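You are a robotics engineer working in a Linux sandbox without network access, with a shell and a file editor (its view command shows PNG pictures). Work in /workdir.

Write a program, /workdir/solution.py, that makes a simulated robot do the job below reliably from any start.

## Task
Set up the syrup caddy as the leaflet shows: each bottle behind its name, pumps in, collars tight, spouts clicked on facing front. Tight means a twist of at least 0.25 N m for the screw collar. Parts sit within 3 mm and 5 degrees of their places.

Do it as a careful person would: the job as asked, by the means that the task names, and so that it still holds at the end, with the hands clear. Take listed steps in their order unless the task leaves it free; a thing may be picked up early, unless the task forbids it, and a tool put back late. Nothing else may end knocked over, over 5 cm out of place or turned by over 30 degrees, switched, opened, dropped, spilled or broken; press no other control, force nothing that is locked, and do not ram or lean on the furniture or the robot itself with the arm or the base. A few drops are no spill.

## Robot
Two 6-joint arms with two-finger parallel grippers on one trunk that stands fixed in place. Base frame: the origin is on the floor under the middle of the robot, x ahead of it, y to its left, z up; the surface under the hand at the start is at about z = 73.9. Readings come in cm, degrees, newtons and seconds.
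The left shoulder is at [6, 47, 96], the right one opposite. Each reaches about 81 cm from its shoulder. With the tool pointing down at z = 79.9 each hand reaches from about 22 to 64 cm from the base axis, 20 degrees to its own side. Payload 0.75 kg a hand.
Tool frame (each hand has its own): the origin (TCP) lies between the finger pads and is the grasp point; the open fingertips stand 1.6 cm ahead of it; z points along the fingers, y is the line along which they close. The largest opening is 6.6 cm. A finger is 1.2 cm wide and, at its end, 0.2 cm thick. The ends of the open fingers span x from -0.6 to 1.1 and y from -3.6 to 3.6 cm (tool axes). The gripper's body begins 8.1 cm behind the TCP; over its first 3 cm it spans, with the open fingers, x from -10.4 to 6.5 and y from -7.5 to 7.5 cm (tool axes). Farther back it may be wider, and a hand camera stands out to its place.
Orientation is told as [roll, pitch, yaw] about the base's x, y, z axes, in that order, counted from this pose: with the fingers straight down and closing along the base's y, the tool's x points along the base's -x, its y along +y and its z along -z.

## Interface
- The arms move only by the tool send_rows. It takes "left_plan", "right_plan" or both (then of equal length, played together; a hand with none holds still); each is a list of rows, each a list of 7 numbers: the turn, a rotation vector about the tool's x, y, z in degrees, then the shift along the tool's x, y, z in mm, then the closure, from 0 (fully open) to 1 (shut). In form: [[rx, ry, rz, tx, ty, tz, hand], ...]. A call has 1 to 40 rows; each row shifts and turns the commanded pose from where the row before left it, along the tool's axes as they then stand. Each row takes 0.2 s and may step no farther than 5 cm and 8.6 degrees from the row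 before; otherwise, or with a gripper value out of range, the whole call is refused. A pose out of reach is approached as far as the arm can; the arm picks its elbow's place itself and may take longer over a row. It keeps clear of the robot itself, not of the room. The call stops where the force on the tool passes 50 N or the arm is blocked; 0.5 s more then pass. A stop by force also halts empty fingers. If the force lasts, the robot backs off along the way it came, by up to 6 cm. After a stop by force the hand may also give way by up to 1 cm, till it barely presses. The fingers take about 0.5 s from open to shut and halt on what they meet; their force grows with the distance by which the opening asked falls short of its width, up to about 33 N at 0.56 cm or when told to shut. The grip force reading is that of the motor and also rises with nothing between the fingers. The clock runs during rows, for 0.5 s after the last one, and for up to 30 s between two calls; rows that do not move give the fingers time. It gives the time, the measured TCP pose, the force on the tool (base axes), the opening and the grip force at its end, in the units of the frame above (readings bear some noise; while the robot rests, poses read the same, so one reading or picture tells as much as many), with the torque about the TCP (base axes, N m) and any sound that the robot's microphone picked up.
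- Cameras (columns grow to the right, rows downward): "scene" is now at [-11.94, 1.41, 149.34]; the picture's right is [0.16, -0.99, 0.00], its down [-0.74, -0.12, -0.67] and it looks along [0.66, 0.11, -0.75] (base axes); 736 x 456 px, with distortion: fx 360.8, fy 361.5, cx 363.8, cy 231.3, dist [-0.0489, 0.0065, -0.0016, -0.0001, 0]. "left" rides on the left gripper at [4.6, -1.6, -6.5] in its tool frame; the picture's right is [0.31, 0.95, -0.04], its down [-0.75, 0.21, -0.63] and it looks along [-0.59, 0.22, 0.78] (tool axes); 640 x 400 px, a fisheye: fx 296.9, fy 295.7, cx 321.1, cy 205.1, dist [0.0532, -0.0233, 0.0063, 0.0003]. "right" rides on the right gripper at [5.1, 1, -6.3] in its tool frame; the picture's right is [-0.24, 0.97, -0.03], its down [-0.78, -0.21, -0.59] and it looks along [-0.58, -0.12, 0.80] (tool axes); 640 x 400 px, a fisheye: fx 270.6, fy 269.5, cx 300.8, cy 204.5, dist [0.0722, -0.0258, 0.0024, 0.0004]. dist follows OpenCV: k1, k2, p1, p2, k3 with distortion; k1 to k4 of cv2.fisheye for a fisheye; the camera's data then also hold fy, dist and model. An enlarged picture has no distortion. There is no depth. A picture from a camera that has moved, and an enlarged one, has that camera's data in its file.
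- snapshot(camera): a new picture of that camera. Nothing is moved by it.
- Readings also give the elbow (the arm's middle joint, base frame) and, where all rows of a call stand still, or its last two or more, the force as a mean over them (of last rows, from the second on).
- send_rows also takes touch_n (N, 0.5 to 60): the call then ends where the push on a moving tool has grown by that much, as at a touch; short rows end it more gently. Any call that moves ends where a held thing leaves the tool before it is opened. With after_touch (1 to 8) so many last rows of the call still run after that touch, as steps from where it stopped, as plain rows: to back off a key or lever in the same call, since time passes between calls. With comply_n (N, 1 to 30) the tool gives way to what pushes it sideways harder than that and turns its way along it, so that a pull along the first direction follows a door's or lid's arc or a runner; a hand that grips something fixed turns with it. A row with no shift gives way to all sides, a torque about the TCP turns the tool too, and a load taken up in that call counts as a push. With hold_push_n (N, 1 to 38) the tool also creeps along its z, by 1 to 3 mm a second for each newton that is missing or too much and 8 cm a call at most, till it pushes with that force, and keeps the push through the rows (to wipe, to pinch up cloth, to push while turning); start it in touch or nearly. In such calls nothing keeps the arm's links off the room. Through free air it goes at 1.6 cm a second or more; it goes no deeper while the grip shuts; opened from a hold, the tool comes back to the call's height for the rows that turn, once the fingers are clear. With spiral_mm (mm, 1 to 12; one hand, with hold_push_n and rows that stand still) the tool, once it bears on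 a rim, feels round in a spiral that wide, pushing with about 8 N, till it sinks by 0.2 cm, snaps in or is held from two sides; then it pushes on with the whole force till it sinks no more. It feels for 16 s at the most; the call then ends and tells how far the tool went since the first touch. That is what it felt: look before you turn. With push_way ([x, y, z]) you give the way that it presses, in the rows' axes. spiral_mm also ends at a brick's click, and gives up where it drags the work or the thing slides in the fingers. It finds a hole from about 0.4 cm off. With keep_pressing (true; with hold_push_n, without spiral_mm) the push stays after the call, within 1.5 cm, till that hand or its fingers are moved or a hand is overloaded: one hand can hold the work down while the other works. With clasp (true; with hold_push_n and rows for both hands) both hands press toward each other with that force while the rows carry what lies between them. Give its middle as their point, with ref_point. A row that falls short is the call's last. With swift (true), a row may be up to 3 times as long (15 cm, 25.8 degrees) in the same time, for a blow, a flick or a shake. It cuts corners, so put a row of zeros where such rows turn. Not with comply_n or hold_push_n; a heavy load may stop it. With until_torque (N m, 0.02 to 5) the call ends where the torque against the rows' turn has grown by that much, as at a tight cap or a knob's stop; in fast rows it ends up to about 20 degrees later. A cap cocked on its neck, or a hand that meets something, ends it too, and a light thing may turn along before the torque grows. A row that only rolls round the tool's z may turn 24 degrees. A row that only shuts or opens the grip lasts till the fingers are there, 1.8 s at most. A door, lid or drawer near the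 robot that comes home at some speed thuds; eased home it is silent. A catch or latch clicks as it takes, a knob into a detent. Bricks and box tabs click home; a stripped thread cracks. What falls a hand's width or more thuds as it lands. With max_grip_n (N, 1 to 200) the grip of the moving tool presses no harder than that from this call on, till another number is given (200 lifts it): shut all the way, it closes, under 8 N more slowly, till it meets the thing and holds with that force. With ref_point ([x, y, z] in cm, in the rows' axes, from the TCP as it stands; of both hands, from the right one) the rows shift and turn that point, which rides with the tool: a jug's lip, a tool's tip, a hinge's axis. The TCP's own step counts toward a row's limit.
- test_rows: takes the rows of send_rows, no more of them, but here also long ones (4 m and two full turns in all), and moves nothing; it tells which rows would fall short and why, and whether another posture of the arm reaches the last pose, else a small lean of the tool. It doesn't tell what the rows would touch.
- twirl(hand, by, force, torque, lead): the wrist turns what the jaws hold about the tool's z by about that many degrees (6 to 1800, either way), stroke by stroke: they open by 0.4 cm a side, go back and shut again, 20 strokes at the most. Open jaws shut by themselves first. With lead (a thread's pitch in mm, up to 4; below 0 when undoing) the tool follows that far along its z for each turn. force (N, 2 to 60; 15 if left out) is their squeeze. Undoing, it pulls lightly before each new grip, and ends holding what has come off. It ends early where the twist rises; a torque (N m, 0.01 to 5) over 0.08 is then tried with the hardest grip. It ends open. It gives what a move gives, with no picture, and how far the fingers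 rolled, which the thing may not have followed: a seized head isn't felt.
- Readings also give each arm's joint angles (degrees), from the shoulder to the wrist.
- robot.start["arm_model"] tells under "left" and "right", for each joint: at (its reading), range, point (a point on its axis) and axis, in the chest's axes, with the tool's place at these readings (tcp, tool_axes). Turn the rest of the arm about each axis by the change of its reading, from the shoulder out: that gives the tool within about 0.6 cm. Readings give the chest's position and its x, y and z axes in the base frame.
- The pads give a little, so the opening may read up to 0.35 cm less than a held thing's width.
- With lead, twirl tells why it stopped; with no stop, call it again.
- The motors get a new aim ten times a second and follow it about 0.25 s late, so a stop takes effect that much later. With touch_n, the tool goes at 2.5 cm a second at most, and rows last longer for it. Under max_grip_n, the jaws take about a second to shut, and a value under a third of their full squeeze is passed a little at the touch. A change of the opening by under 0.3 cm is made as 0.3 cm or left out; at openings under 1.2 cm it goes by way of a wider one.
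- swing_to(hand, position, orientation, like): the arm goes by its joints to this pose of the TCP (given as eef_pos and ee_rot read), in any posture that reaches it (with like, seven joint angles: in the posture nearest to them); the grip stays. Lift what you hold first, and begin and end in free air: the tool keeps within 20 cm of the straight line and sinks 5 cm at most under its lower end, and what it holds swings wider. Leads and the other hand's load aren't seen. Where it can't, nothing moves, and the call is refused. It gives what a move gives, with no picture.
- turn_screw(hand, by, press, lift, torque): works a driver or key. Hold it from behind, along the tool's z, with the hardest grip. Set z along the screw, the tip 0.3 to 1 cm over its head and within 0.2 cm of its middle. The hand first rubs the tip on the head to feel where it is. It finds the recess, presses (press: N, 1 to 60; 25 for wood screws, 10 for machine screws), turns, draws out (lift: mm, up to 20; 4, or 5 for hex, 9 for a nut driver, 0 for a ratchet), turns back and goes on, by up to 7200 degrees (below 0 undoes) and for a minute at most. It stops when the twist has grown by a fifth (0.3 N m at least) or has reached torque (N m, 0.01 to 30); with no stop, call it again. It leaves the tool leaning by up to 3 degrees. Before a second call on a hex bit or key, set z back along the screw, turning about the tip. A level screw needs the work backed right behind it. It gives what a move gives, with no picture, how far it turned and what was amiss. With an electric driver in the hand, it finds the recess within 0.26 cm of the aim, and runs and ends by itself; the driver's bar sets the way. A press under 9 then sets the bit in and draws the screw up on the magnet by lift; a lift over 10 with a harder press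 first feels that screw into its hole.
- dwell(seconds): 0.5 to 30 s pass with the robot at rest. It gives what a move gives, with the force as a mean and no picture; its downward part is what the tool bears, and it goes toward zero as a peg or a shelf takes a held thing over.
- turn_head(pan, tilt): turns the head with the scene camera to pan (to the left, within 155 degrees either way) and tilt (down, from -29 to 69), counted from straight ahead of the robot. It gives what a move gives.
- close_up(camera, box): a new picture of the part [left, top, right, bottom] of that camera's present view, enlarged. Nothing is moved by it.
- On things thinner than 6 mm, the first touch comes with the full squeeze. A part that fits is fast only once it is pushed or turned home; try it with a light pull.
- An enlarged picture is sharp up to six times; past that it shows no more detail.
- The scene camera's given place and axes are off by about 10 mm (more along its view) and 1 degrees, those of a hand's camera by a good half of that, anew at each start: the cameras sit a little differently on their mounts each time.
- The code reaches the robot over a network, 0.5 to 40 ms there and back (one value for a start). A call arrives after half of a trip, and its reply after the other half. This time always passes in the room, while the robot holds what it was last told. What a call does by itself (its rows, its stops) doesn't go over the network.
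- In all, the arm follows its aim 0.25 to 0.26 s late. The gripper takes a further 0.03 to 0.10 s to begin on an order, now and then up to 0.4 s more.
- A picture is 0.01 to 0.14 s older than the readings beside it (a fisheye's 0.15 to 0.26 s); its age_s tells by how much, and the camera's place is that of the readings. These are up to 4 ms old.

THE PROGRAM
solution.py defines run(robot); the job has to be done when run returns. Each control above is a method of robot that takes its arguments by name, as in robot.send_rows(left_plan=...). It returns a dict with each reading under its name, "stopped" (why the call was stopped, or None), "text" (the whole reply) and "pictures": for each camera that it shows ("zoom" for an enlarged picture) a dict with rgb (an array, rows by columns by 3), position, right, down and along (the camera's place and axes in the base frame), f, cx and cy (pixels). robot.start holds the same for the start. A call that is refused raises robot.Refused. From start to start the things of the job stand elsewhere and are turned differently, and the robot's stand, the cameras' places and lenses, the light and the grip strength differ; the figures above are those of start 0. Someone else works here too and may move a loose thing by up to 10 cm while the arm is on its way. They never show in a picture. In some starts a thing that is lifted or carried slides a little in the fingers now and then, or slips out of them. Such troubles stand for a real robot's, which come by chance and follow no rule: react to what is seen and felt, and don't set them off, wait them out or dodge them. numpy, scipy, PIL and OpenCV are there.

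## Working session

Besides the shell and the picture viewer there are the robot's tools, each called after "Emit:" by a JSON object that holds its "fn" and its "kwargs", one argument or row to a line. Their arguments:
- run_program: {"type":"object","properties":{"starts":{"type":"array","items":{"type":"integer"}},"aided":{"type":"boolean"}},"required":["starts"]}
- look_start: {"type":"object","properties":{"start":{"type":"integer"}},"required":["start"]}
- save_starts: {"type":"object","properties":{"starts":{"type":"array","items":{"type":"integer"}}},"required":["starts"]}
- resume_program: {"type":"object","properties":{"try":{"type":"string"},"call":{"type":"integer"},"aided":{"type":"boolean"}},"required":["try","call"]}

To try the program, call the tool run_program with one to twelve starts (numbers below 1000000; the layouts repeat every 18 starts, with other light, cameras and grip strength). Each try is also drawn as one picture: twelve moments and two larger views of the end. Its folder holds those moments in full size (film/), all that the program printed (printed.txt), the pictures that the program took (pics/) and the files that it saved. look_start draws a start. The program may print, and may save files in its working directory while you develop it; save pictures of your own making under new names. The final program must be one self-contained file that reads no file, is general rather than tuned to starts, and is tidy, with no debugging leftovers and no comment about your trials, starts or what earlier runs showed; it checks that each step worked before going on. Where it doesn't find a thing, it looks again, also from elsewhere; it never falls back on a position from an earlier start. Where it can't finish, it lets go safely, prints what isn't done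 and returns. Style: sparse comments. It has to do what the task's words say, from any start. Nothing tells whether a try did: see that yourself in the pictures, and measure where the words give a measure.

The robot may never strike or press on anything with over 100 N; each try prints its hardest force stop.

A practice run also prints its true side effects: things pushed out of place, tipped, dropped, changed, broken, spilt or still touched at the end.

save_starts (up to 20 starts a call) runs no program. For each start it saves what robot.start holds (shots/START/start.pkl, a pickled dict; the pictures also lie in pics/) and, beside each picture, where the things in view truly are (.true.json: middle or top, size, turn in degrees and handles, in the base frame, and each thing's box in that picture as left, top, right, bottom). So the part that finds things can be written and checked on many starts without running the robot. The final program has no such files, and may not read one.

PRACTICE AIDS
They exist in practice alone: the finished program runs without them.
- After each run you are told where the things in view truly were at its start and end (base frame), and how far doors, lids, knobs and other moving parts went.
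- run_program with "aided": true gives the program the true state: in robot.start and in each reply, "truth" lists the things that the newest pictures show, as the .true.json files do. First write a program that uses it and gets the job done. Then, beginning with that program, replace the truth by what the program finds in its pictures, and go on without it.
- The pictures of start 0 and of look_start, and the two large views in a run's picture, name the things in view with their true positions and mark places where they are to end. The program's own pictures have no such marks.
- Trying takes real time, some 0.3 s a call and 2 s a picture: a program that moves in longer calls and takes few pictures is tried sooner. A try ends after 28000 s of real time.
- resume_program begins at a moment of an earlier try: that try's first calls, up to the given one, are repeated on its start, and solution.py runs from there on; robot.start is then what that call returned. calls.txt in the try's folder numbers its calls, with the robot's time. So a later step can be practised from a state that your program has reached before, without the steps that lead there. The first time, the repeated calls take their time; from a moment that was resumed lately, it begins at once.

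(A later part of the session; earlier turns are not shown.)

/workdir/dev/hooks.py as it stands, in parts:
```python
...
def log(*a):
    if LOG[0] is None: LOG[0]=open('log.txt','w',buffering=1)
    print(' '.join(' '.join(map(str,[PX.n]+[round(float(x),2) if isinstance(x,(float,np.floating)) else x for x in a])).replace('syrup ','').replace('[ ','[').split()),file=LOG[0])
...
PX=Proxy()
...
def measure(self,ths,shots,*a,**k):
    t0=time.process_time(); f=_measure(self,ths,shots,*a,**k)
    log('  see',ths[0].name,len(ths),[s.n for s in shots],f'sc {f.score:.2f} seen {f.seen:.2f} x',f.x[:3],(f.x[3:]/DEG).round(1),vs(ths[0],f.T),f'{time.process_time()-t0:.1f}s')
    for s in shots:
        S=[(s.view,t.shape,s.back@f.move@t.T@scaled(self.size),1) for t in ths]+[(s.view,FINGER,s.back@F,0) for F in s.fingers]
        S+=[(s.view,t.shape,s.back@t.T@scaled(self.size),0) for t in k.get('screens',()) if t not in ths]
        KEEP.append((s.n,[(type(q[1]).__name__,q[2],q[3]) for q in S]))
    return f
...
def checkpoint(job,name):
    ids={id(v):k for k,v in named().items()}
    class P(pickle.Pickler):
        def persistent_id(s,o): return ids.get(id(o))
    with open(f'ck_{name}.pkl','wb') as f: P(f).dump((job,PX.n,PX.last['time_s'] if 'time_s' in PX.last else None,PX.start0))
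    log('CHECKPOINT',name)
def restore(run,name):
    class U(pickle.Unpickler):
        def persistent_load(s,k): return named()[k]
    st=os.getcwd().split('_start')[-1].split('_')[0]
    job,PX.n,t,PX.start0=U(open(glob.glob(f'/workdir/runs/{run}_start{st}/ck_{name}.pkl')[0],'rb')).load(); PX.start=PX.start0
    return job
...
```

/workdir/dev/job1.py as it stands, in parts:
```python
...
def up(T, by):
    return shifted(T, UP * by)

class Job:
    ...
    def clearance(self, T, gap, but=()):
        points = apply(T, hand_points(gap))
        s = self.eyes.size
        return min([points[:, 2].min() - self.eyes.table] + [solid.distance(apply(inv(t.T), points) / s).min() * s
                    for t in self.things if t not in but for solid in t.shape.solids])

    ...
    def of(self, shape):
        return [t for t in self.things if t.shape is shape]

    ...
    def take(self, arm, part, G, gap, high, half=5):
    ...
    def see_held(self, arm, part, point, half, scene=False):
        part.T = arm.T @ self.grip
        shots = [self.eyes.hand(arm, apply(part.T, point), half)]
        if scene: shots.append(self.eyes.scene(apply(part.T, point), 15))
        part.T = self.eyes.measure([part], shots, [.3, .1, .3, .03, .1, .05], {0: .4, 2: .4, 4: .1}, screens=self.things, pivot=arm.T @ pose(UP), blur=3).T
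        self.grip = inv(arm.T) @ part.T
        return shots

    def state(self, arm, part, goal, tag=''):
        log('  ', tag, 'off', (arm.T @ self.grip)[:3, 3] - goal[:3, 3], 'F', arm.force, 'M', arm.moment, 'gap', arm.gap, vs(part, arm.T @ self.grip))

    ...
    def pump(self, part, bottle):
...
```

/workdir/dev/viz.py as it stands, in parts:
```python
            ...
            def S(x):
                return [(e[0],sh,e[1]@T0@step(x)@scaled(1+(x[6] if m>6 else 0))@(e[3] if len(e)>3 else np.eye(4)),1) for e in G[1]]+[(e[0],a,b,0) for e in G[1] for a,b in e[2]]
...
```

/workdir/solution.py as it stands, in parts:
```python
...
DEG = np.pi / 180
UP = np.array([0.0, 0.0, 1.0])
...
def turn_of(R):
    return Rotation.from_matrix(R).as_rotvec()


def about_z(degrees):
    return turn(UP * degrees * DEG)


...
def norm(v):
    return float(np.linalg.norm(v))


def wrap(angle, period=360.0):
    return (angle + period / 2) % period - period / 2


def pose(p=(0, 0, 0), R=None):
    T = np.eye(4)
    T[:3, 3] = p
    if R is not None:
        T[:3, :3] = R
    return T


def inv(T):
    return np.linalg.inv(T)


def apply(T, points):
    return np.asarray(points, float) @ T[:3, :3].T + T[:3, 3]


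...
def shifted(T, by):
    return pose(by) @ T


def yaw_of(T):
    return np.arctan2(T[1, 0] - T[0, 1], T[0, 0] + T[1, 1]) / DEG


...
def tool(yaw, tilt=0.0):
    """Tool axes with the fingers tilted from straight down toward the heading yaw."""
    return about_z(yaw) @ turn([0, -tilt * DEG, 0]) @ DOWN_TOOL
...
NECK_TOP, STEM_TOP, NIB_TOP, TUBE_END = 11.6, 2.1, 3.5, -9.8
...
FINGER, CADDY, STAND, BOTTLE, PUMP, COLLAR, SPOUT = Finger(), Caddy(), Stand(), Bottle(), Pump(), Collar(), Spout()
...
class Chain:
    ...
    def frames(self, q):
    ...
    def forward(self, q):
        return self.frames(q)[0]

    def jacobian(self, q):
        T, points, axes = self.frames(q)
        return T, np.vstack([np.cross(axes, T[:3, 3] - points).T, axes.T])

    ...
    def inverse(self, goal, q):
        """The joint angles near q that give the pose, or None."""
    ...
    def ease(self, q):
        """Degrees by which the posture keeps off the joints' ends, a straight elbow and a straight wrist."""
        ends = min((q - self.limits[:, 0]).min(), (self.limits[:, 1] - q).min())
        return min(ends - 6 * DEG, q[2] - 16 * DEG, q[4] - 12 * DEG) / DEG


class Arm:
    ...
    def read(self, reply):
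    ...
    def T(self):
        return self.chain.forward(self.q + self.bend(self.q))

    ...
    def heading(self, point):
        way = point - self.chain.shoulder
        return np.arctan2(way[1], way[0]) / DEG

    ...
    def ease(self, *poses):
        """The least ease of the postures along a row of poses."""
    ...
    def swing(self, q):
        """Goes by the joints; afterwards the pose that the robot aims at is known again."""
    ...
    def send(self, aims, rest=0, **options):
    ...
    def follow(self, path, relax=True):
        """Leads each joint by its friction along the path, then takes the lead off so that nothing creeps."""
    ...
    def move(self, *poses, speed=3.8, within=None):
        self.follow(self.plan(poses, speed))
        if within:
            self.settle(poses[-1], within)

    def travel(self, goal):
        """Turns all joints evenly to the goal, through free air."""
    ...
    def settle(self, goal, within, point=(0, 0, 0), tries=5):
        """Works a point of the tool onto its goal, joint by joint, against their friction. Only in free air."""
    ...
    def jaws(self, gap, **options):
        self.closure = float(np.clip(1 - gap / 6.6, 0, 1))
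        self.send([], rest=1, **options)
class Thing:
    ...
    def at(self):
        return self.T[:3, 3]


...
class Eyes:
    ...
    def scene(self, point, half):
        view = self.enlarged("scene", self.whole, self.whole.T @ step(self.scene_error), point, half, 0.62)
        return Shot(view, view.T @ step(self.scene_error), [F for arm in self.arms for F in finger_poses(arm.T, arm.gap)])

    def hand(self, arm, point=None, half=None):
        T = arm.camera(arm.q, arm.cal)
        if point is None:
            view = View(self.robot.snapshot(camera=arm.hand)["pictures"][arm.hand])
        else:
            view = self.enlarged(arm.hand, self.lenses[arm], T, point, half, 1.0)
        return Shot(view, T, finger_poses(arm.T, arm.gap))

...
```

```bash
cd /workdir && cat dev/hooks.py dev/job1.py dev/job2.py dev/main1.py dev/main2.py; cat dev/ov.py dev/load.py
```

```text
import pickle, time, traceback, os, glob, json
exec(open('/workdir/dev/viz.py').read())
np.set_printoptions(precision=2,suppress=True,linewidth=220)
LOG=[None]
def log(*a):
    if LOG[0] is None: LOG[0]=open('log.txt','w',buffering=1)
    print(' '.join(' '.join(map(str,[PX.n]+[round(float(x),2) if isinstance(x,(float,np.floating)) else x for x in a])).replace('syrup ','').replace('[ ','[').split()),file=LOG[0])
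class Proxy:
    n=0; truth=[]; last=None; echo=False
    def bind(s,r): s.r=r; s.start=r.start; s.Refused=r.Refused; s.truth=r.start.get('truth',[])
    def __getattr__(s,name):
        f=getattr(s.r,name)
        def call(**k):
            s.n+=1
            try: r=f(**k)
            except s.Refused as e: log('REFUSED',name,e); raise
            s.truth=r.get('truth',s.truth); s.last=r
            odd={a:b for a,b in r.items() if not a.startswith(('left_','right_','chest','head pan','left joints allow','right joints allow','stopped in')) and a not in('truth','text','pictures','time_s') and b is not None}
            if odd and name not in('snapshot','close_up'): log(name,odd)
            return r
        return call
PX=Proxy()
NAMES={'Caddy':'caddy','Stand':'stand','Bottle':'bottle','Pump':'syrup pump','Collar':'collar','Spout':'spout'}
def true_pose(t):
    n=t['name']; s=max(t['size'])/{'caddy':24.2,'stand':22,'bottle':11.6,'pump':13.3,'collar':3.5,'spout':5.8}[n.split()[-1]]
    T=pose([*t['centre'][:2],t['foot_top_z'][0]],about_z(t['yaw']))
    if 'spout' in n: T=T@pose(R=about_z(-90))@pose([-1.5*s,0,0])
    if n.endswith('pump'): T=T@pose([0,0,9.8*s])
    if 'caddy' in n or 'stand' in n: T=T@pose(R=about_z(90))
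    return T
def show(T): return f'{T[:3,3]} yaw {yaw_of(T):.1f} lean {lean_of(T):.1f}'
def vs(thing,T=None):
    T=thing.T if T is None else T
    c=[t for t in things(PX.truth,NAMES.get(type(thing.shape).__name__,'?')) if 'size' in t]
    if not c: return show(T)
    t=min(c,key=lambda t:norm(true_pose(t)[:3,3]-T[:3,3])); U=true_pose(t)
    return show(T)+f' | true {U[:3,3]} yaw {yaw_of(U):.0f} tilt {t["tilt"]}'
_shot=Shot.__init__
def shot_init(s,*a,**k): _shot(s,*a,**k); s.n=PX.n
Shot.__init__=shot_init
_measure=Eyes.measure
KEEP=[]
def measure(self,ths,shots,*a,**k):
    t0=time.process_time(); f=_measure(self,ths,shots,*a,**k)
    log('  see',ths[0].name,len(ths),[s.n for s in shots],f'sc {f.score:.2f} seen {f.seen:.2f} x',f.x[:3],(f.x[3:]/DEG).round(1),vs(ths[0],f.T),f'{time.process_time()-t0:.1f}s')
    for s in shots:
        S=[(s.view,t.shape,s.back@f.move@t.T@scaled(self.size),1) for t in ths]+[(s.view,FINGER,s.back@F,0) for F in s.fingers]
        S+=[(s.view,t.shape,s.back@t.T@scaled(self.size),0) for t in k.get('screens',()) if t not in ths]
        KEEP.append((s.n,[(type(q[1]).__name__,q[2],q[3]) for q in S]))
    return f
Eyes.measure=measure
def named():
    g={k:v for k,v in globals().items() if isinstance(v,Shape) or (isinstance(v,type) and v.__module__==Shape.__module__)}; g['PX']=PX; return g
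def checkpoint(job,name):
    ids={id(v):k for k,v in named().items()}
    class P(pickle.Pickler):
        def persistent_id(s,o): return ids.get(id(o))
    with open(f'ck_{name}.pkl','wb') as f: P(f).dump((job,PX.n,PX.last['time_s'] if 'time_s' in PX.last else None,PX.start0))
    log('CHECKPOINT',name)
def restore(run,name):
    class U(pickle.Unpickler):
        def persistent_load(s,k): return named()[k]
    st=os.getcwd().split('_start')[-1].split('_')[0]
    job,PX.n,t,PX.start0=U(open(glob.glob(f'/workdir/runs/{run}_start{st}/ck_{name}.pkl')[0],'rb')).load(); PX.start=PX.start0
    return job
def run(robot):
    PX.bind(robot); PX.start0={k:v for k,v in robot.start.items()}
    t0=time.time()
    try: main(PX)
    except Exception: log(traceback.format_exc())
    pickle.dump(KEEP,open('fits.pkl','wb'))
    log('END real',time.time()-t0,'cpu',time.process_time())
def hand_points(gap):
    def block(xs, ys, zs):
        return list(itertools.product(xs, ys, zs))
    g = gap / 2
    points = block((-0.1, 0.9), (g, g + 0.25), [1.6]) + block((-0.7, 1.1), (g + 0.15, g + 0.9), [0])
    points += block((-1.6, 1.8), (g + 0.4, g + 3), [-2.4]) + block((-2.5, 2), (g + 3.6, 7.5), [-8.1])
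    points += block((-2, 1.8), [g + 3.6], [-4]) + block((4, 6.7), (0, 1.5, 3), (-5.2, -8.1))
    points += block((-10.4, -8.5, -6.5, -4.5), (0, 1.3, 2.6), [-8.1]) + block([-10.8], (0, 2.6), (-10, -12))
    return np.vstack([points, np.array(points) * [1, -1, 1]])

def up(T, by):
    return shifted(T, UP * by)

class Job:
    def __init__(self, robot):
        self.robot = robot
        self.left, self.right = self.arms = Arm(robot, "left"), Arm(robot, "right")
        self.eyes = Eyes(robot, self.arms)
        self.things = []

    def park(self, arm):
        arm.travel(pose([27, 53 * arm.side, 105], tool(0)))

    def clearance(self, T, gap, but=()):
        points = apply(T, hand_points(gap))
        s = self.eyes.size
        return min([points[:, 2].min() - self.eyes.table] + [solid.distance(apply(inv(t.T), points) / s).min() * s
                    for t in self.things if t not in but for solid in t.shape.solids])

    def sight_caddy(self, arm, views, rough):
        eyes, caddy = self.eyes, self.caddy
        for yaw, tilt, along in views:
            R = tool(arm.heading(caddy.at) - arm.side * yaw, tilt)
            T = pose(apply(caddy.T, [0, along * arm.side, 3]) - R @ [2.2, 0, 14], R)
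            if arm.ease(T) < 3: log('skip view',arm.hand,yaw,tilt); continue
            arm.travel(T)
            shot = eyes.hand(arm)
            fit = eyes.measure([caddy], [shot], [2, 2, 1, .05, .05, .07], {0: 4, 1: 4, 2: 1.8, 5: .12}, blur=3)
            if fit.score > 0.5:
                eyes.note(shot, fit, arm)
                caddy.T = eyes.calibrate()
        log('calibrated', eyes.size, eyes.table, vs(caddy), (arm.cal[:12] / DEG), arm.cal[12:15], eyes.scene_error)

    def new_stance(self):
        eyes, caddy = self.eyes, self.caddy
        shot = eyes.scene(caddy.at + 2 * UP, 19)
        fit = eyes.measure([caddy], [shot], [3, 3, 3, .03, .03, .1], {0: 4, 1: 4, 5: .2}, blur=3)
        eyes.stances.append(fit.T); eyes.note(shot, fit); caddy.T = eyes.calibrate()

    def set_up(self):
        eyes, A = self.eyes, self.right
        for arm in self.arms:
            self.park(arm)
        eyes.face(-3, 50); self.true0 = PX.truth
        for arm in self.arms:
            views = [(eyes.lenses[arm], self.robot.start[arm.hand + "_finger_gap"])]
            arm.jaws(4.6); views.append((eyes.hand(arm).view, arm.gap)); arm.closure = 0
            eyes.find_fingers(arm, views)
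        caddy = self.caddy = Thing('caddy', CADDY, true_pose(things(self.true0, 'caddy')[0]))
        self.new_stance()
        self.sight_caddy(A, [(10, 30, 3), (-25, 35, 0), (-40, 40, 0)], True)
        s = eyes.size; C = caddy.T; self.home = C
        G = pose(np.array([-1.0, -3.9, 5.0]) * s, tool(0, 35))
        A.closure = 0.2
        A.move(up(C @ G, 5)); A.move(C @ G, speed=1.5); A.jaws(0); log('gap', A.gap)
        A.move(C @ pose([-6, 0, 0]) @ G, pose([32, -7, eyes.table]) @ G, speed=1.2)
        goal = pose([32, -7, eyes.table]); now = A.T @ inv(G); log('dragged', show(now), A.force, A.moment)
        A.move(pose([*(2 * goal - now)[:2, 3], eyes.table], about_z(-yaw_of(now))) @ G, speed=1); log('dragged', show(A.T @ inv(G)), A.force, A.moment)
        A.follow([A.q]); A.jaws(5.3)
        caddy.T = A.T @ inv(G); caddy.T = pose([*caddy.at[:2], eyes.table], about_z(yaw_of(caddy.T)))
        A.move(up(A.T, 10)); A.closure = 0
        self.park(A)
        self.new_stance()
        self.sight_caddy(self.left, [(10, 30, 3), (50, 30, 0), (-40, 35, 2), (0, 38, -5), (85, 20, 6), (30, 5, 8)], False)
        self.park(self.left)
        self.sight_caddy(A, [(-10, 30, 0), (-55, 0, -3), (-90, 25, 2), (-130, 0, 2), (40, 25, 0), (20, 0, 0)], False)
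        self.park(A)
        self.things = [caddy]
        for shape, name in ((STAND, 'stand'), (BOTTLE, 'bottle'), (PUMP, 'syrup pump'), (COLLAR, 'collar'), (SPOUT, 'spout')):
            new = [Thing(t['name'], shape, true_pose(t)) for t in things(self.true0, name) or things(self.robot.start['truth'], name)]
            shot = eyes.scene(np.mean([t.at for t in new], 0) + UP * (5 if shape in (BOTTLE, STAND) else 0), 22 if shape is STAND else 17)
            self.things += new
            for t in new:
                t.T = eyes.measure([t], [shot], [1, 1, .3, .01, .01, .1], {0: 1.5, 1: 1.5}, screens=self.things).T

    def of(self, shape):
        return [t for t in self.things if t.shape is shape]

    def pocket(self, k):
        return self.caddy.T @ pose(np.array([0, (k - 1) * POCKET_PITCH, POCKET_FLOOR]) * self.eyes.size)

    def take(self, arm, part, G, gap, high, half=5):
        eyes = self.eyes
        hold = inv(part.T) @ G
        arm.closure = 0
        arm.travel(up(G, high))
        arm.move(G @ pose([-1, 0, -5]))
        shot = eyes.hand(arm, apply(G, UP * 2), half)
        part.T = eyes.measure([part], [shot], [.5, .5, .3, .01, .01, .05], {0: 1, 1: 1, 2: .5}, screens=self.things, blur=3).T
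        G = part.T @ hold
        arm.closure = 1 - gap / 6.6
        arm.move(G @ pose([0, 0, -2.5]), G, speed=1.5); log('  at grasp', (inv(G) @ arm.T)[:3, 3]); arm.settle(G, 0.1)
        log('  settled', (inv(G) @ arm.T)[:3, 3])
        arm.jaws(0); log('  gap', arm.gap, arm.gap / eyes.size, arm.reply[arm.hand + '_grip_force'], (inv(G) @ arm.T)[:3, 3])
        self.grip = inv(arm.T) @ part.T

    def see_held(self, arm, part, point, half, scene=False):
        part.T = arm.T @ self.grip
        shots = [self.eyes.hand(arm, apply(part.T, point), half)]
        if scene: shots.append(self.eyes.scene(apply(part.T, point), 15))
        part.T = self.eyes.measure([part], shots, [.3, .1, .3, .03, .1, .05], {0: .4, 2: .4, 4: .1}, screens=self.things, pivot=arm.T @ pose(UP), blur=3).T
        self.grip = inv(arm.T) @ part.T
        return shots

    def state(self, arm, part, goal, tag=''):
        log('  ', tag, 'off', (arm.T @ self.grip)[:3, 3] - goal[:3, 3], 'F', arm.force, 'M', arm.moment, 'gap', arm.gap, vs(part, arm.T @ self.grip))

    def bottle(self, part, k):
        arm, s, eyes = self.left, self.eyes.size, self.eyes
        log('BOTTLE', k)
        best = None
        for tilt, dy, quarter in itertools.product((25, 35), range(-40, 41, 20), range(4)):
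            R = tool(arm.heading(part.at) + dy, tilt)
            G = pose(apply(part.T, UP * 10.75 * s) - R @ [0.3, 0, 1.1], R)
            goal = self.pocket(k) @ pose(R=about_z(90 * quarter))
            P = goal @ inv(part.T) @ G
            if abs(yaw_of(P @ inv(G))) > 100: continue
            e = min(arm.ease(G, up(G, 8)), arm.ease(P, up(P, 7)))
            if best is None or e > best[0]: best = e, G, goal, tilt, dy
        e, G, goal, tilt, dy = best; log('plan', e, tilt, dy, self.clearance(G, 4.5, [part]))
        self.take(arm, part, G, 4.5, 9, 7)
        arm.load = 0.3
        arm.move(up(arm.T, 2.5), speed=1)
        self.state(arm, part, up(part.T, 2.5), 'lifted')
        self.see_held(arm, part, UP * 8, 9)
        P = goal @ inv(self.grip)
        mid = pose([min(part.at[0] - 10, 40), part.at[1], P[2, 3] + 6], arm.T[:3, :3])
        arm.move(mid, up(P, 6), speed=2); self.state(arm, part, up(goal, 6), 'over')
        shots = self.see_held(arm, part, UP * 5, 10, True)
        eyes.measure([self.caddy], shots[:1], [.3, .3, .2, .003, .003, .01], screens=self.things)
        eyes.measure([self.caddy], shots[1:], [.3, .3, .02, .003, .003, .01], screens=self.things)
        P = goal @ inv(self.grip)
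        arm.move(up(P, 4.8), speed=1); arm.settle(up(P, 4.8), 0.1, self.grip[:3, 3]); self.state(arm, part, up(goal, 4.8), 'settled')
        for z in (3, 1, -0.3):
            arm.move(up(P, z), speed=0.6); self.state(arm, part, goal, f'z={z}')
        arm.load = 0; arm.follow([arm.q]); arm.jaws(5); self.state(arm, part, goal, 'open')
        arm.move(arm.T @ pose([0, 0, -4])); part.T = goal
        part.T = eyes.measure([part], [eyes.hand(arm, apply(goal, UP * 9), 7)], [.2, .2, .3, .02, .02, .05], screens=self.things).T
        arm.move(up(arm.T, 6))

    def pump(self, part, bottle):
        arm, s, eyes = self.right, self.eyes.size, self.eyes
        log('PUMP')
        for tilt in (20, 25, 30, 35, 40):
            R = tool(arm.heading(part.at), tilt)
            G = pose(apply(part.T, UP * 1.1 * s) - R @ [0.3, 0, 1.1], R)
            if arm.ease(G, up(G, 13)) > 8: break
        log('plan', tilt, self.clearance(G, 3.2, [part]))
        self.take(arm, part, G, 3.2, 9)
        T0 = arm.T
        for z in (3, 12):
            arm.move(up(T0, z), speed=1.2); self.state(arm, part, up(part.T, z), 'lifted')
        self.see_held(arm, part, UP * -1, 9)
        goal = pose(apply(bottle.T, UP * NECK_TOP * s), about_z(yaw_of(part.T) + arm.heading(bottle.at) - arm.heading(part.at)))
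        P = goal @ inv(self.grip)
        arm.move(up(P, 11.5)); self.state(arm, part, up(goal, 11.5), 'over')
        shots = self.see_held(arm, part, UP * -3, 10, True)
        for shot in shots: eyes.measure([bottle], [shot], [.2, .2, .1, .01, .01, .03], screens=self.things)
        P = goal @ inv(self.grip)
        arm.move(up(P, 11), speed=1); arm.settle(up(P, 11), 0.15, apply(self.grip, UP * TUBE_END))
        arm.move(up(P, 4.5), speed=1); arm.settle(up(P, 4.5), 0.1); self.state(arm, part, goal, 'in')
        self.see_held(arm, part, UP * -1, 6, True)
        P = goal @ inv(self.grip)
        for z in (3, 2, 1, -0.2):
            arm.move(up(P, z), speed=0.5); self.state(arm, part, goal, f'z={z}')
        arm.follow([arm.q]); arm.jaws(4); arm.move(arm.T @ pose([0, 0, -4.5])); part.T = goal
        part.T = eyes.measure([part], [eyes.hand(arm, goal[:3, 3], 5)], [.2, .2, .3, .02, .02, 0], {2: 3}, screens=self.things).T
        arm.move(up(arm.T, 6))
def collar(self, part, pump, mode):
    arm, s, eyes = self.right, self.eyes.size, self.eyes
    log('COLLAR', mode)
    best = None
    for tilt, dy in itertools.product((0, 12, 20, 28), range(-100, 101, 20)):
        R = tool(arm.heading(part.at) + dy, tilt)
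        G = pose(apply(part.T, UP * 0.95 * s) - R @ [0.25, 0, 1.1], R)
        c = min(self.clearance(G @ pose([0, 0, -0.6]), 5, [part]), self.clearance(G @ pose([-1, 0, -5]), 6.6, [part]))
        v = min(arm.ease(G, up(G, 8)) / 15, c, 1) - tilt / 150 - abs(dy) / 300
        if best is None or v > best[0]: best = v, G, tilt, dy, c
    v, G, tilt, dy, c = best; log('plan', v, tilt, dy, c)
    self.take(arm, part, G, 5, 17)
    arm.move(arm.T @ pose([0, 0, -4]), speed=1.5)
    self.see_held(arm, part, UP, 4)
    goal = pose(pump.at - UP * 1.2 * s, about_z(yaw_of(part.T) + arm.heading(pump.at) - arm.heading(part.at) - dy))
    P = goal @ inv(self.grip)
    arm.move(shifted(arm.T, [-8, 0, P[2, 3] + 8 - arm.T[2, 3]]), up(P, 8)); self.state(arm, part, up(goal, 8), 'over')
    shots = self.see_held(arm, part, UP * -2, 7)
    pump.T = eyes.measure([pump], shots, [.2, .2, .1, .01, .01, 0], screens=self.things).T
    goal[:3, 3] = pump.at - UP * 1.2 * s
    P = goal @ inv(self.grip)
    arm.move(up(P, 5), speed=1); arm.settle(up(P, 5), 0.06); self.state(arm, part, goal, 'settled')
    for z in (3.5, 2.5, 1.8, 1.2, 0.6):
        arm.move(up(P, z), speed=0.4); self.state(arm, part, goal, f'z={z}')
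    self.see_held(arm, part, UP, 4)
    arm.follow([arm.q]); arm.jaws(5.5); arm.move(arm.T @ pose([0, 0, -3]))
    part.T = eyes.measure([part], [eyes.hand(arm, part.at, 5)], [.2, .2, .3, .05, .05, 0], {2: 1}, screens=self.things).T
    V = pose(part.at + UP * (0.25 + 1.6), tool(arm.heading(part.at)))
    arm.move(V, speed=1, within=0.06)
    for i in range(4):
        r = arm.read(self.robot.twirl(hand='right', by=mode['by'], lead=3, torque=0.3, force=mode['force']))
        log('TWIRL', r['text'][:700] if i == 0 else '', (inv(V) @ arm.T)[:3, 3], arm.gap, arm.moment, vs(part))
        eyes.hand(arm, part.at, 5)
        if 'twist' in r['text']: break
    arm.swing(arm.q); arm.jaws(5.5); arm.move(up(arm.T, 8))
Job.collar = collar
def main(robot):
    job = Job(robot); job.set_up(); checkpoint(job, 'set')
    B = sorted(job.of(BOTTLE), key=lambda t: t.at[1])
    for k, b in enumerate(B): job.bottle(b, k)
    job.park(job.left); job.B = B; checkpoint(job, 'bottles')
    job.P = job.of(PUMP)
    for p, b in zip(job.P, B): job.pump(p, b)
    job.park(job.right); checkpoint(job, 'pumps')
def main(robot):
    job = restore('009', 'pumps')
    job.C = job.of(COLLAR)
    job.collar(job.C[0], job.P[0], dict(by=180, force=15))
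    job.collar(job.C[1], job.P[1], dict(by=900, force=15))
    checkpoint(job, 'collars')
# usage: ov.py RUN ncols scale n1 n2 ...   draws the fitted outlines on a run's pictures
exec(open('/workdir/dev/load.py').read())
def load_view(run,n):
    calls=[int(l.split()[0]) for l in open(f'/workdir/runs/{run}/calls.txt') if 'snapshot' in l or 'close_up' in l]
    fs=sorted([f for f in glob.glob(f'/workdir/runs/{run}/pics/*.png') if not f.split('/')[-1].startswith('000')],key=lambda f:int(f.split('/')[-1].split('_')[0]))
    f=dict(zip(calls[::-1],fs[::-1]))[n]; pic=json.load(open(f[:-3]+'json')); pic['rgb']=cv2.imread(f)[...,::-1]; return View(pic)
def shape_named(n): return [v for v in globals().values() if isinstance(v,Shape) and type(v).__name__==n][0]
if __name__=='__main__':
    run=sys.argv[1]; K=pickle.load(open(f'/workdir/runs/{run}/fits.pkl','rb')); ims=[]; k=float(sys.argv[3])
    if os.path.exists('/workdir/pics/a.png'): os.remove('/workdir/pics/a.png')
    for a in sys.argv[4:]:
        n=int(a.rstrip('r')); v=load_view(run,n); im=cv2.resize(v.rgb[...,::-1].astype(np.uint8),None,fx=k,fy=k,interpolation=cv2.INTER_AREA)
        for m,S in K:
            if m!=n or a.endswith('r'): continue
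            for o in outlines([(v,shape_named(a),M,w) for a,M,w in S],5):
                off,good=o.match(np.zeros(len(o.uv)),1.0)
                for (x,y),g in zip(o.uv,good): cv2.circle(im,(int(((x+.5)*k-.5)*16),int(((y+.5)*k-.5)*16)),18,(0,255,255) if g>.2 else (255,0,255),-1,cv2.LINE_AA,4)
        cv2.putText(im,str(n),(3,14),0,.5,(0,0,0),3); cv2.putText(im,str(n),(3,14),0,.5,(0,255,255)); ims.append(im)
    grid(ims,int(sys.argv[2]),'/workdir/pics/a.png')
import pickle, glob, time, sys, os, json
for f in sorted(glob.glob('/workdir/src/[1-8]*.py'))+['/workdir/dev/viz.py']: exec(compile(open(f).read(),f,'exec'))
```

```bash
cd /workdir && ls runs runs/010_start0 runs/010_start0/pics | head -80; cut -c1-260 runs/010_start0/log.txt | tail -45; cat dev/viz.py mont.py
```

```text
runs:
002_start0
003_start0
005_start0
005_start1
005_start2
005_start3
006_start0
006_start2
007_start4
007_start5
007_start7
007_start9
008_start0
008_start4
009_start0
009_start1
010_start0

runs/010_start0:
calls.txt
ck_collars.pkl
film
film.png
fits.pkl
log.txt
pics
printed.txt
solution.py

runs/010_start0/pics:
282_zoom.json
282_zoom.png
286_zoom.json
286_zoom.png
288_zoom.json
288_zoom.png
298_zoom.json
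298_zoom.png
302_zoom.json
302_zoom.png
307_zoom.json
307_zoom.png
309_zoom.json
309_zoom.png
312_zoom.json
312_zoom.png
314_zoom.json
314_zoom.png
322_zoom.json
322_zoom.png
326_zoom.json
326_zoom.png
328_zoom.json
328_zoom.png
336_zoom.json
336_zoom.png
341_zoom.json
341_zoom.png
345_zoom.json
345_zoom.png
243 at grasp [-0.09 -0.03 -0.06]
243 settled [-0.09 -0.03 -0.06]
244 gap 3.58 3.36 33.2 [-0.15 -0.02 -0.06]
246 see screw collar 1 [246] sc 0.64 seen 0.91 x [-0.08 -0. 0.08] [0.1 -0.6 -0.1] [54.24 -26.37 78.39] yaw -56.8 lean 0.6 | true [53.9 -26.5 78.4] yaw -56 tilt 0 0.1s
247 over off [0.08 0.1 -0.01] F [2.2 1.9 -1.6] M [-0.02 0. 0. ] gap 3.58 [33.38 -15.64 94.24] yaw -30.8 lean 0.3 | true [33.1 -15.9 94.1] yaw -30 tilt 0
248 see screw collar 1 [248] sc 0.72 seen 0.91 x [0.01 -0. -0. ] [0. 0.1 -0. ] [33.38 -15.65 94.24] yaw -30.8 lean 0.2 | true [33.1 -15.9 94.1] yaw -30 tilt 0 0.1s
248 see pump 1 [248] sc 0.58 seen 0.77 x [-0.04 -0.02 0.05] [-0. -0.1 0. ] [33.28 -15.77 87.58] yaw 35.0 lean 0.1 | true [33. -16. 87.26] yaw 35 tilt 0 0.0s
251 settled off [-0.04 -0.01 4.98] F [-0.3 -1. -0.5] M [0.05 -0.04 0.01] gap 3.58 [33.24 -15.78 91.28] yaw -31.1 lean 0.1 | true [33. -16. 91.1] yaw -31 tilt 0
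252 z=3.5 off [0.04 0.05 3.57] F [-0.5 0.4 1. ] M [-0.09 0.03 0.02] gap 3.58 [33.31 -15.72 89.87] yaw -30.8 lean 0.2 | true [33.1 -16. 89.7] yaw -30 tilt 0
253 z=2.5 off [0.08 -0.01 2.6 ] F [0.3 -1.9 -0.2] M [0.07 -0.02 -0.01] gap 3.58 [33.35 -15.78 88.9 ] yaw -31.3 lean 0.2 | true [33.1 -16. 88.8] yaw -31 tilt 0
254 z=1.8 off [0. 0.14 1.88] F [0.8 0.2 0.5] M [0.05 -0.04 0. ] gap 3.58 [33.28 -15.64 88.18] yaw -30.8 lean 0.4 | true [33. -15.9 88.1] yaw -30 tilt 0
255 z=1.2 off [0.02 -0.04 1.23] F [-1.6 -0.7 -0.6] M [0. 0.01 0. ] gap 3.58 [33.3 -15.82 87.54] yaw -31.1 lean 0.2 | true [33.1 -16.1 87.4] yaw -31 tilt 0
256 z=0.6 off [0.03 0.08 0.86] F [-0.1 -0.4 1.4] M [0. 0.05 -0.02] gap 3.58 [33.3 -15.7 87.17] yaw -30.7 lean 0.4 | true [33.1 -16. 87. ] yaw -30 tilt 2
257 see screw collar 1 [257] sc 0.53 seen 0.57 x [0.03 0.02 -0.04] [-0. 1.5 0.1] [33.24 -15.74 87.2 ] yaw -30.8 lean 1.1 | true [33.1 -15.9 87. ] yaw -30 tilt 2 0.1s
261 see screw collar 1 [261] sc 0.59 seen 0.75 x [-0.08 -0.1 -0.27] [0.9 -0.1 0. ] [33.12 -15.79 86.93] yaw -30.8 lean 0.2 | true [33. -16. 86.8] yaw -30 tilt 0 0.1s
264 twirl {'fingers rolled': 180.0, 'strokes': 3}
264 TWIRL time_s: 457.7 left_eef_pos: [27.02, 52.12, 104.94] left_ee_rot: [-3.7, -0.4, 3.7] left_force: [-0.3, -0.5, -0.9] left_mean force: [0.37, 0.25, 0.43] left_moment: [0.01, 0.02, -0.02] left_finger_gap: 5.03 left_grip_force: 0.1 left_joint angles: [-17.1
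266 twirl {'fingers rolled': 180.0, 'strokes': 3}
266 TWIRL [-0.09 0.01 -0. ] 5.45 [-0.09 0.07 0.05] [33.12 -15.79 86.93] yaw -30.8 lean 0.2 | true [32.9 -16. 86.4] yaw -26 tilt 0
268 twirl {'fingers rolled': 180.0, 'strokes': 3}
268 TWIRL [-0.18 0.03 0.01] 5.45 [-0.04 -0.01 0.06] [33.12 -15.79 86.93] yaw -30.8 lean 0.2 | true [32.9 -15.9 86.2] yaw 155 tilt 0
270 twirl {'fingers rolled': 180.0, 'strokes': 3}
270 TWIRL [-0.28 -0.03 0.12] 5.46 [0.01 -0.03 0.03] [33.12 -15.79 86.93] yaw -30.8 lean 0.2 | true [32.9 -15.9 86. ] yaw -24 tilt 0
274 COLLAR {'by': 900, 'force': 15}
274 plan 0.92 12 0 1.06
278 see screw collar 1 [278] sc 0.65 seen 1.00 x [-0.1 -0.01 -0.02] [0. -0.3 0. ] [55.39 -32.78 74.77] yaw 162.0 lean 0.2 | true [55.2 -32.9 74.7] yaw 162 tilt 0 0.2s
279 at grasp [-0.06 0.04 -0.04]
279 settled [-0.06 0.04 -0.04]
280 gap 3.61 3.39 32.7 [-0.06 0.04 -0.06]
282 see screw collar 1 [282] sc 0.61 seen 0.91 x [0. 0.07 0.06] [0.1 -0.1 0.2] [54.65 -32.94 78.47] yaw 161.8 lean 0.2 | true [54.5 -33. 78.5] yaw 161 tilt 0 0.1s
283 over off [-0.07 -0.07 0.05] F [-2.5 -3.1 -1.5] M [0.03 -0.11 0.02] gap 3.61 [33.55 -7.41 94.3 ] yaw -159.2 lean 0.0 | true [33.4 -7.6 94.2] yaw -160 tilt 0
284 see screw collar 1 [284] sc 0.70 seen 0.91 x [-0.02 -0.01 0.03] [0. -0.2 -0. ] [33.57 -7.39 94.27] yaw -159.1 lean 0.2 | true [33.4 -7.6 94.2] yaw -160 tilt 0 0.1s
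284 see pump 1 [284] sc 0.53 seen 0.78 x [0.05 -0.14 0.04] [0. 0.1 0. ] [33.54 -7.47 87.57] yaw -54.1 lean 0.2 | true [33.4 -7.6 87.26] yaw -54 tilt 0 0.0s
286 settled off [0.01 0.05 5.05] F [-0.3 1.4 0.3] M [-0.08 0.01 0. ] gap 3.61 [33.55 -7.41 91.35] yaw -159.1 lean 0.4 | true [33.4 -7.6 91.3] yaw -160 tilt 0
287 z=3.5 off [-0.02 0.02 3.58] F [-0.5 0.5 1. ] M [-0.11 0.04 -0.01] gap 3.61 [33.52 -7.44 89.87] yaw -159.1 lean 0.4 | true [33.3 -7.6 89.8] yaw -160 tilt 0
288 z=2.5 off [-0.03 -0.06 2.38] F [-0.2 -1.4 -1. ] M [0.07 -0.08 -0.02] gap 3.61 [33.51 -7.53 88.68] yaw -159.4 lean 0.1 | true [33.3 -7.7 88.6] yaw -160 tilt 0
289 z=1.8 off [0.02 0.02 1.85] F [-0.4 -1. 0.3] M [-0.04 -0.04 0.01] gap 3.61 [33.56 -7.45 88.15] yaw -159.2 lean 0.3 | true [33.4 -7.7 88.1] yaw -160 tilt 0
290 z=1.2 off [-0.07 -0.06 1.19] F [-0.2 -0.8 0.1] M [-0.05 0.03 -0.01] gap 3.61 [33.46 -7.53 87.49] yaw -159.3 lean 0.1 | true [33.3 -7.7 87.4] yaw -160 tilt 0
291 z=0.6 off [0.02 0.07 0.66] F [0. 0.7 0.1] M [-0.11 0.03 0.01] gap 3.61 [33.55 -7.4 86.95] yaw -159.2 lean 0.3 | true [33.4 -7.6 86.9] yaw -160 tilt 0
292 see screw collar 1 [292] sc 0.52 seen 0.58 x [-0.02 0. 0.01] [-0. -0.3 0. ] [33.57 -7.37 86.95] yaw -159.2 lean 0.6 | true [33.4 -7.6 86.9] yaw -160 tilt 0 0.1s
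296 see screw collar 1 [296] sc 0.48 seen 0.72 x [0.07 -0.03 -0.09] [-0.6 -0.1 0. ] [33.49 -7.37 86.86] yaw -159.2 lean 0.9 | true [33.3 -7.6 86.8] yaw -160 tilt 0 0.1s
298 twirl {'stopped': 'the twist at the wrist rose to the torque asked for', 'fingers rolled': 741.0, 'strokes': 7}
298 TWIRL time_s: 624.2 left_eef_pos: [27.01, 52.11, 104.94] left_ee_rot: [-3.7, -0.4, 3.7] left_force: [1.2, -0.5, 0.0] left_mean force: [0.38, 0.17, 0.25] left_moment: [0.0, 0.0, 0.0] left_finger_gap: 5.03 left_grip_force: 0.0 left_joint angles: [-17.1, -26.
302 CHECKPOINT collars
302 END real 236.27 cpu 3.28
def draw(sights, view=None, k=1, fname=None):
    view = view or sights[0][0]
    im = cv2.resize(np.clip(view.rgb,0,255).astype(np.uint8)[..., ::-1].copy(), None, fx=k, fy=k, interpolation=cv2.INTER_CUBIC)
    for o in outlines(sights, 5):
        if o.view is not view: continue
        off, good = o.match(np.zeros(len(o.uv)), 1.0)
        for (u, v), g in zip(o.uv, good):
            cv2.circle(im, (int(((u+.5)*k-.5)*16), int(((v+.5)*k-.5)*16)), 20, (0,255,255) if g > .2 else (255,0,255), -1, cv2.LINE_AA, 4)
    if fname: cv2.imwrite(fname, im)
    return im
def grid(ims, n, fname='pics/a.png'):
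    h=max(i.shape[0] for i in ims); w=max(i.shape[1] for i in ims)
    G=np.zeros((-(-len(ims)//n)*h,n*w,3),np.uint8)
    for k,i in enumerate(ims): G[k//n*h:k//n*h+i.shape[0],k%n*w:k%n*w+i.shape[1]]=i
    cv2.imwrite(fname,G)
def things(tr, n): return [t for t in tr if t['name'].endswith(n)]
np.set_printoptions(precision=3,suppress=True,linewidth=190)
def fit_dims(cls, d0, sd, groups, spread=(1,1,1,.05,.05,.05), widths=(4,3,2,2,1.5,1.5,1,1,1), verbose=True):
    """groups: list of [T_obj(with scale), [(view, T_cam_world, others)]]"""
    d=np.array(d0,float); sd=np.array(sd,float); spread=np.array(spread,float); m=len(spread)
    for width in widths:
        sh=cls(d); n=len(d); H=np.eye(n); g=-(d-d0)/np.where(sd>0,sd,1); sc=[]
        alt=[cls(d+np.eye(n)[k]*sd[k]*1e-4) for k in range(n)]
        for G in groups:
            T0=G[0]
            def S(x):
                return [(e[0],sh,e[1]@T0@step(x)@scaled(1+(x[6] if m>6 else 0))@(e[3] if len(e)>3 else np.eye(4)),1) for e in G[1]]+[(e[0],a,b,0) for e in G[1] for a,b in e[2]]
            if len(G)<3: G.append(np.zeros(m))
            f=Fit(S,spread,x=G[2],widths=(width,width)); G[2]=f.x; sc.append(f.score)
            L=outlines(S(f.x),int(2.5*width+2))
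            if not L: continue
            _,J=slopes(S,f.x,spread,L); Jd=[];r=[];w=[]
            for o in L:
                M=S(f.x)[o.index][2]; eye=inv(M)[:3,3]; rows=sh.edges(eye)
                idx=np.abs(rows[None,:,:3]-o.points[:,None]).sum(2).argmin(1)
                cols=[]
                for a in alt:
                    e=a.edges(eye)
                    cols.append(((o.view.project(apply(M,e[idx,:3]))-o.uv)*o.normal).sum(1)*1e4 if len(e)==len(rows) else 0*idx)
                Jd.append(np.stack(cols,1))
                off,good=o.match(np.zeros(len(idx)),width); r.append(off); w.append(good*o.weight/(1.5*width)**2*(np.abs(Jd[-1]).max(1)<500))
            Jd=np.vstack(Jd);r=np.concatenate(r);w=np.concatenate(w)
            A=J.T@(J*w[:,None])+np.eye(m);B=J.T@(Jd*w[:,None])
            H+=Jd.T@(Jd*w[:,None])-B.T@np.linalg.solve(A,B); g+=Jd.T@(w*r)-B.T@np.linalg.solve(A,J.T@(w*r)-f.x/np.where(spread>0,spread,1))
        d=d+np.linalg.solve(H,g)*sd
    if verbose: print(' '.join(f'{k}={v:.3f}' for k,v in zip(cls.names,d)),'score',np.mean(sc).round(3))
    return d
def scatter(pts,title='',W=260,H=260,lim=None):
    im=np.full((H,W,3),255,np.uint8); P=np.array([p[:2] for p in pts],float)
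    lo,hi=(np.percentile(P,.5,0),np.percentile(P,99.5,0)) if lim is None else map(np.array,lim); m=(hi-lo)*.05+1e-6; lo=lo-m; hi=hi+m
    f=lambda p:(int((p[0]-lo[0])/(hi[0]-lo[0])*W),int(H-(p[1]-lo[1])/(hi[1]-lo[1])*H))
    for k in(0,1):
        r=hi[k]-lo[k]; st=10**np.floor(np.log10(r/3)); st*=5 if r/st>15 else 2 if r/st>7 else 1
        for t in np.arange(np.ceil(lo[k]/st)*st,hi[k],st):
            a,b=(f([t,lo[1]]),f([t,hi[1]])) if k==0 else (f([lo[0],t]),f([hi[0],t]))
            cv2.line(im,a,b,(225,)*3); cv2.putText(im,f'{round(t,6):g}',(a[0]+1,a[1]-2),0,.33,(0,0,0))
    for p in pts: cv2.circle(im,f(p),1,p[2],-1)
    cv2.putText(im,title,(40,12),0,.4,(0,0,0)); cv2.rectangle(im,(0,0),(W-1,H-1),(0,0,0)); return im
import sys, cv2, numpy as np
import os
if os.path.exists(sys.argv[1]): os.remove(sys.argv[1])
out=sys.argv[1]; n=int(sys.argv[2]); fs=sys.argv[3:]
sc=1
if fs[0].startswith('s='): sc=float(fs[0][2:]); fs=fs[1:]
ims=[cv2.imread(f) for f in fs]
if sc!=1: ims=[cv2.resize(i,None,fx=sc,fy=sc,interpolation=cv2.INTER_AREA if sc<1 else cv2.INTER_CUBIC) for i in ims]
h=max(i.shape[0] for i in ims); w=max(i.shape[1] for i in ims)
rows=(len(ims)+n-1)//n
G=np.zeros((rows*h,n*w,3),np.uint8)
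for k,i in enumerate(ims):
    i=i.copy()
    p=fs[k].split('/')
    lab=p[-1][:-4] if len(p)<3 or len(set(f.rsplit('/',1)[0] for f in fs))==1 else p[1]+' '+p[-1][:-4]
    cv2.putText(i,lab,(3,12),0,0.42,(0,0,0),3);cv2.putText(i,lab,(3,12),0,0.42,(0,255,255),1)
    G[k//n*h:k//n*h+i.shape[0],k%n*w:k%n*w+i.shape[1]]=i
cv2.imwrite(out,G)
```

View /workdir/start0/pics/000_scene.png

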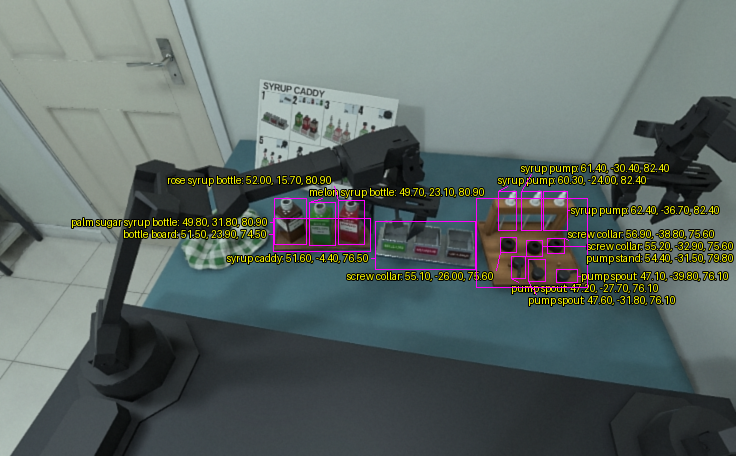

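```bash
cd /workdir && cat > dev/job3.py <<'EOF'
def torques(arm):
    J = arm.chain.jacobian(arm.q)[1].copy(); J[:3] /= 100
    return J.T @ np.r_[arm.force, arm.moment]
def spout(self, part, pump, mode):
    arm, s, eyes = self.right, self.eyes.size, self.eyes
    log('SPOUT', mode)
    best = None
    goal = pose(pump.at + UP * STEM_TOP * s, about_z(yaw_of(self.caddy.T) + 180))
    for tilt, phi in itertools.product((0, 8), list(range(-45, 46, 5)) + list(range(135, 226, 5))):
        R = tool(yaw_of(part.T) + 180 + phi, tilt)
        G = pose(apply(part.T, UP * 1.9 * s) - R @ [0.25, 0, 0.9], R)
        P = goal @ inv(part.T) @ G
        c = min(self.clearance(G, 4.5, [part]), self.clearance(G @ pose([-1, 0, -5]), 6.6, [part]))
        v = min(arm.ease(G, up(G, 8)) / 15, arm.ease(P, up(P, 6)) / 15, c, 1) - tilt / 30 - abs(wrap(phi, 180)) / 200 - (phi > 90) * .1
        if best is None or v > best[0]: best = v, G, tilt, phi, c
    v, G, tilt, phi, c = best; log('plan', v, tilt, phi, c)
    self.take(arm, part, G, 4.5, 17)
    arm.move(arm.T @ pose([0, 0, -4]), speed=1.5)
    self.see_held(arm, part, [1, 0, 2], 5)
    P = goal @ inv(self.grip)
    arm.move(shifted(arm.T, [-4, 0, P[2, 3] + 5 - arm.T[2, 3]])); arm.travel(up(P, 5)); self.state(arm, part, up(goal, 5), 'over')
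    arm.move(up(P, 3))
    shots = self.see_held(arm, part, [1, 0, 0], 6, True)
    pump.T = eyes.measure([pump], shots, [.2, .2, .1, .01, .01, 0], screens=self.things).T
    goal[:3, 3] = pump.at + UP * STEM_TOP * s
    P = goal @ inv(self.grip)
    arm.move(up(P, 2), speed=1); arm.settle(up(P, 2), 0.06); self.state(arm, part, goal, 'settled')
    for z in (1.4, 1, 0.6, 0.2, -0.2):
        arm.move(up(P, z), speed=0.4); self.state(arm, part, goal, f'z={z}')
    self.see_held(arm, part, [1, 0, 1], 5, True)
    if mode == 'rows':
        A0 = arm.chain.forward(arm.aim)
        for z in (0.5, 1, 1.5, 2, 2.5):
            arm.send([arm.chain.inverse(up(A0, -z), arm.aim)], rest=2); self.state(arm, part, goal, f'press {z}'); log('   dq', (arm.aim - arm.q) / DEG, 'tau', torques(arm), turn_of(arm.T[:3,:3] @ P[:3,:3].T) / DEG)
    else:
        r = arm.read(self.robot.send_rows(right_plan=[[0] * 6 + [1]] * 15, hold_push_n=32)); self.state(arm, part, goal, 'pushed'); log(turn_of(arm.T[:3,:3] @ P[:3,:3].T) / DEG)
        arm.swing(arm.q)
    arm.follow([arm.q]); self.state(arm, part, goal, 'relaxed')
    self.see_held(arm, part, [1, 0, 1], 5, True)
    if mode == 'rows':
        C = pose(part.at); T0 = arm.T
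        for a in (12, -12, 0):
            arm.move(C @ pose(R=about_z(a)) @ inv(C) @ T0, speed=1); self.state(arm, part, goal, f'turn {a}'); log([(t['name'], t['yaw']) for t in PX.truth if 'centre' in t and norm(np.array(t['centre'][:2]) - part.at[:2]) < 2.5])
        arm.move(up(T0, 0.3), speed=0.3); self.state(arm, part, goal, 'pull'); arm.follow([arm.q])
    arm.jaws(5); arm.move(arm.T @ pose([0, 0, -4])); part.T = goal
    part.T = eyes.measure([part], [eyes.hand(arm, part.at, 6), eyes.scene(part.at, 12)], [.2, .2, .3, .05, .05, 0.1], {2: 1}, screens=self.things).T
    arm.move(up(arm.T, 3))
Job.spout = spout
def tighten(self, part, torque):
    arm = self.right
    arm.closure = 0.2
    V = pose(part.at + UP * 1.6, tool(arm.heading(part.at)))
    arm.travel(up(V, 9)); arm.move(V, speed=1.5, within=0.06)
    r = arm.read(self.robot.twirl(hand='right', by=360, lead=4, torque=torque, force=15))
    log('TWIRL', arm.moment, [(t['name'], t['centre'], t['yaw']) for t in PX.truth if 'centre' in t and (norm(np.array(t['centre'][:2]) - part.at[:2]) < 2.5 or 'caddy' in t['name'])])
    arm.swing(arm.q); arm.move(V, speed=3, within=0.06); arm.jaws(0)
    for i in range(7):
        arm.send([arm.aim + np.array([0, 0, 0, 0, 0, 1.5 * DEG * np.sign(arm.chain.frames(arm.q)[2][5] @ -UP)])], rest=2)
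        log('  twist', (arm.aim - arm.q)[5] / DEG, arm.q[5] / DEG, arm.moment, arm.force, [(t['name'], t['yaw']) for t in PX.truth if 'centre' in t and (norm(np.array(t['centre'][:2]) - part.at[:2]) < 2.5 or 'caddy' in t['name'])])
        if abs(arm.moment[2]) > 0.5: break
    arm.follow([arm.q]); arm.jaws(5.5); arm.move(up(arm.T, 9))
Job.tighten = tighten
EOF
cat > dev/main3.py <<'EOF'
def main(robot):
    job = restore('010', 'collars')
    log(job.right.chain.limits / DEG)
    job.tighten(job.C[0], 0.3)
    job.S = job.of(SPOUT)
    job.spout(job.S[0], job.P[1], 'rows')
    job.spout(job.S[1], job.P[0], 'push')
    checkpoint(job, 'spouts')
EOF
cat src/[1-5]*.py dev/hooks.py dev/job1.py dev/job2.py dev/job3.py dev/main3.py > solution.py; python -c "import ast;ast.parse(open('solution.py').read())"
```

```text
(no output)
```

Emit:
{"fn": "resume_program", "kwargs": {
  "try": "010_start0",
  "call": 302,
  "aided": true
}}

```text
start 0: the program ran to its end; ended at 781 s after 95 calls; force stops 0; side effects: none; picture: runs/011_start0/film.png
truly, at the start (base frame, cm): syrup caddy middle [51.6, -4.4, 76.5], turned -90.0 degrees; melon syrup bottle middle [49.7, 23.1, 80.9], turned -85.0 degrees; syrup pump middle [60.3, -24.0, 82.4], turned 9.0 degrees; rose syrup bottle middle [52.0, 15.7, 80.9], turned 84.0 degrees; syrup pump middle [61.4, -30.4, 82.4], turned -93.0 degrees; palm sugar syrup bottle middle [49.8, 31.8, 80.9], turned 54.0 degrees; syrup pump middle [62.4, -36.7, 82.4], turned -59.0 degrees; screw collar middle [55.1, -26.0, 75.6], turned -57.0 degrees; pump spout middle [47.2, -27.7, 76.1], turned -94.0 degrees; screw collar middle [55.2, -32.9, 75.6], turned 162.0 degrees; pump spout middle [47.6, -31.8, 76.1],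 turned 105.0 degrees; screw collar middle [56.9, -38.8, 75.6], turned 49.0 degrees; pump spout middle [47.1, -39.8, 76.1], turned 30.0 degrees; pump stand middle [54.4, -31.5, 79.8], turned -80.0 degrees; bottle board middle [51.5, 23.9, 74.5], turned -78.0 degrees
truly, at the end (base frame, cm): syrup caddy middle [33.2, -7.7, 76.5], turned -92.0 degrees; melon syrup bottle middle [33.2, -7.7, 81.1], turned 180.0 degrees; syrup pump middle [32.9, -15.8, 83.9], turned 29.0 degrees; rose syrup bottle middle [32.9, -15.9, 81.1], turned 88.0 degrees; syrup pump middle [33.2, -7.6, 83.9], turned -56.0 degrees; palm sugar syrup bottle middle [33.7, 0.7, 81.1], turned 87.0 degrees; syrup pump middle [33.7, 0.7, 83.9], turned -12.0 degrees; screw collar middle [32.9, -15.9, 86.9], turned -36.0 degrees; pump spout middle [31.6, -7.5, 91.3], turned -94.0 degrees; screw collar middle [33.2, -7.7, 86.9], turned -155.0 degrees; pump spout middle [31.3, -15.8, 91.3], turned -92.0 degrees; screw collar middle [56.9, -38.8, 75.6], turned 49.0 degrees; pump spout middle [47.1, -39.8, 76.1], turned 30.0 degrees; pump stand middle [54.4, -31.5, 79.8], turned -80.0 degrees; napkin middle [47.8, 49.6, 75.8], its own corners [[48.1, 47.8, 73.9], [52.5, 40.6, 74.9], [50.2, 38.9, 73.9], [36.7, 57.6, 73.9]], 31% lying open
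```

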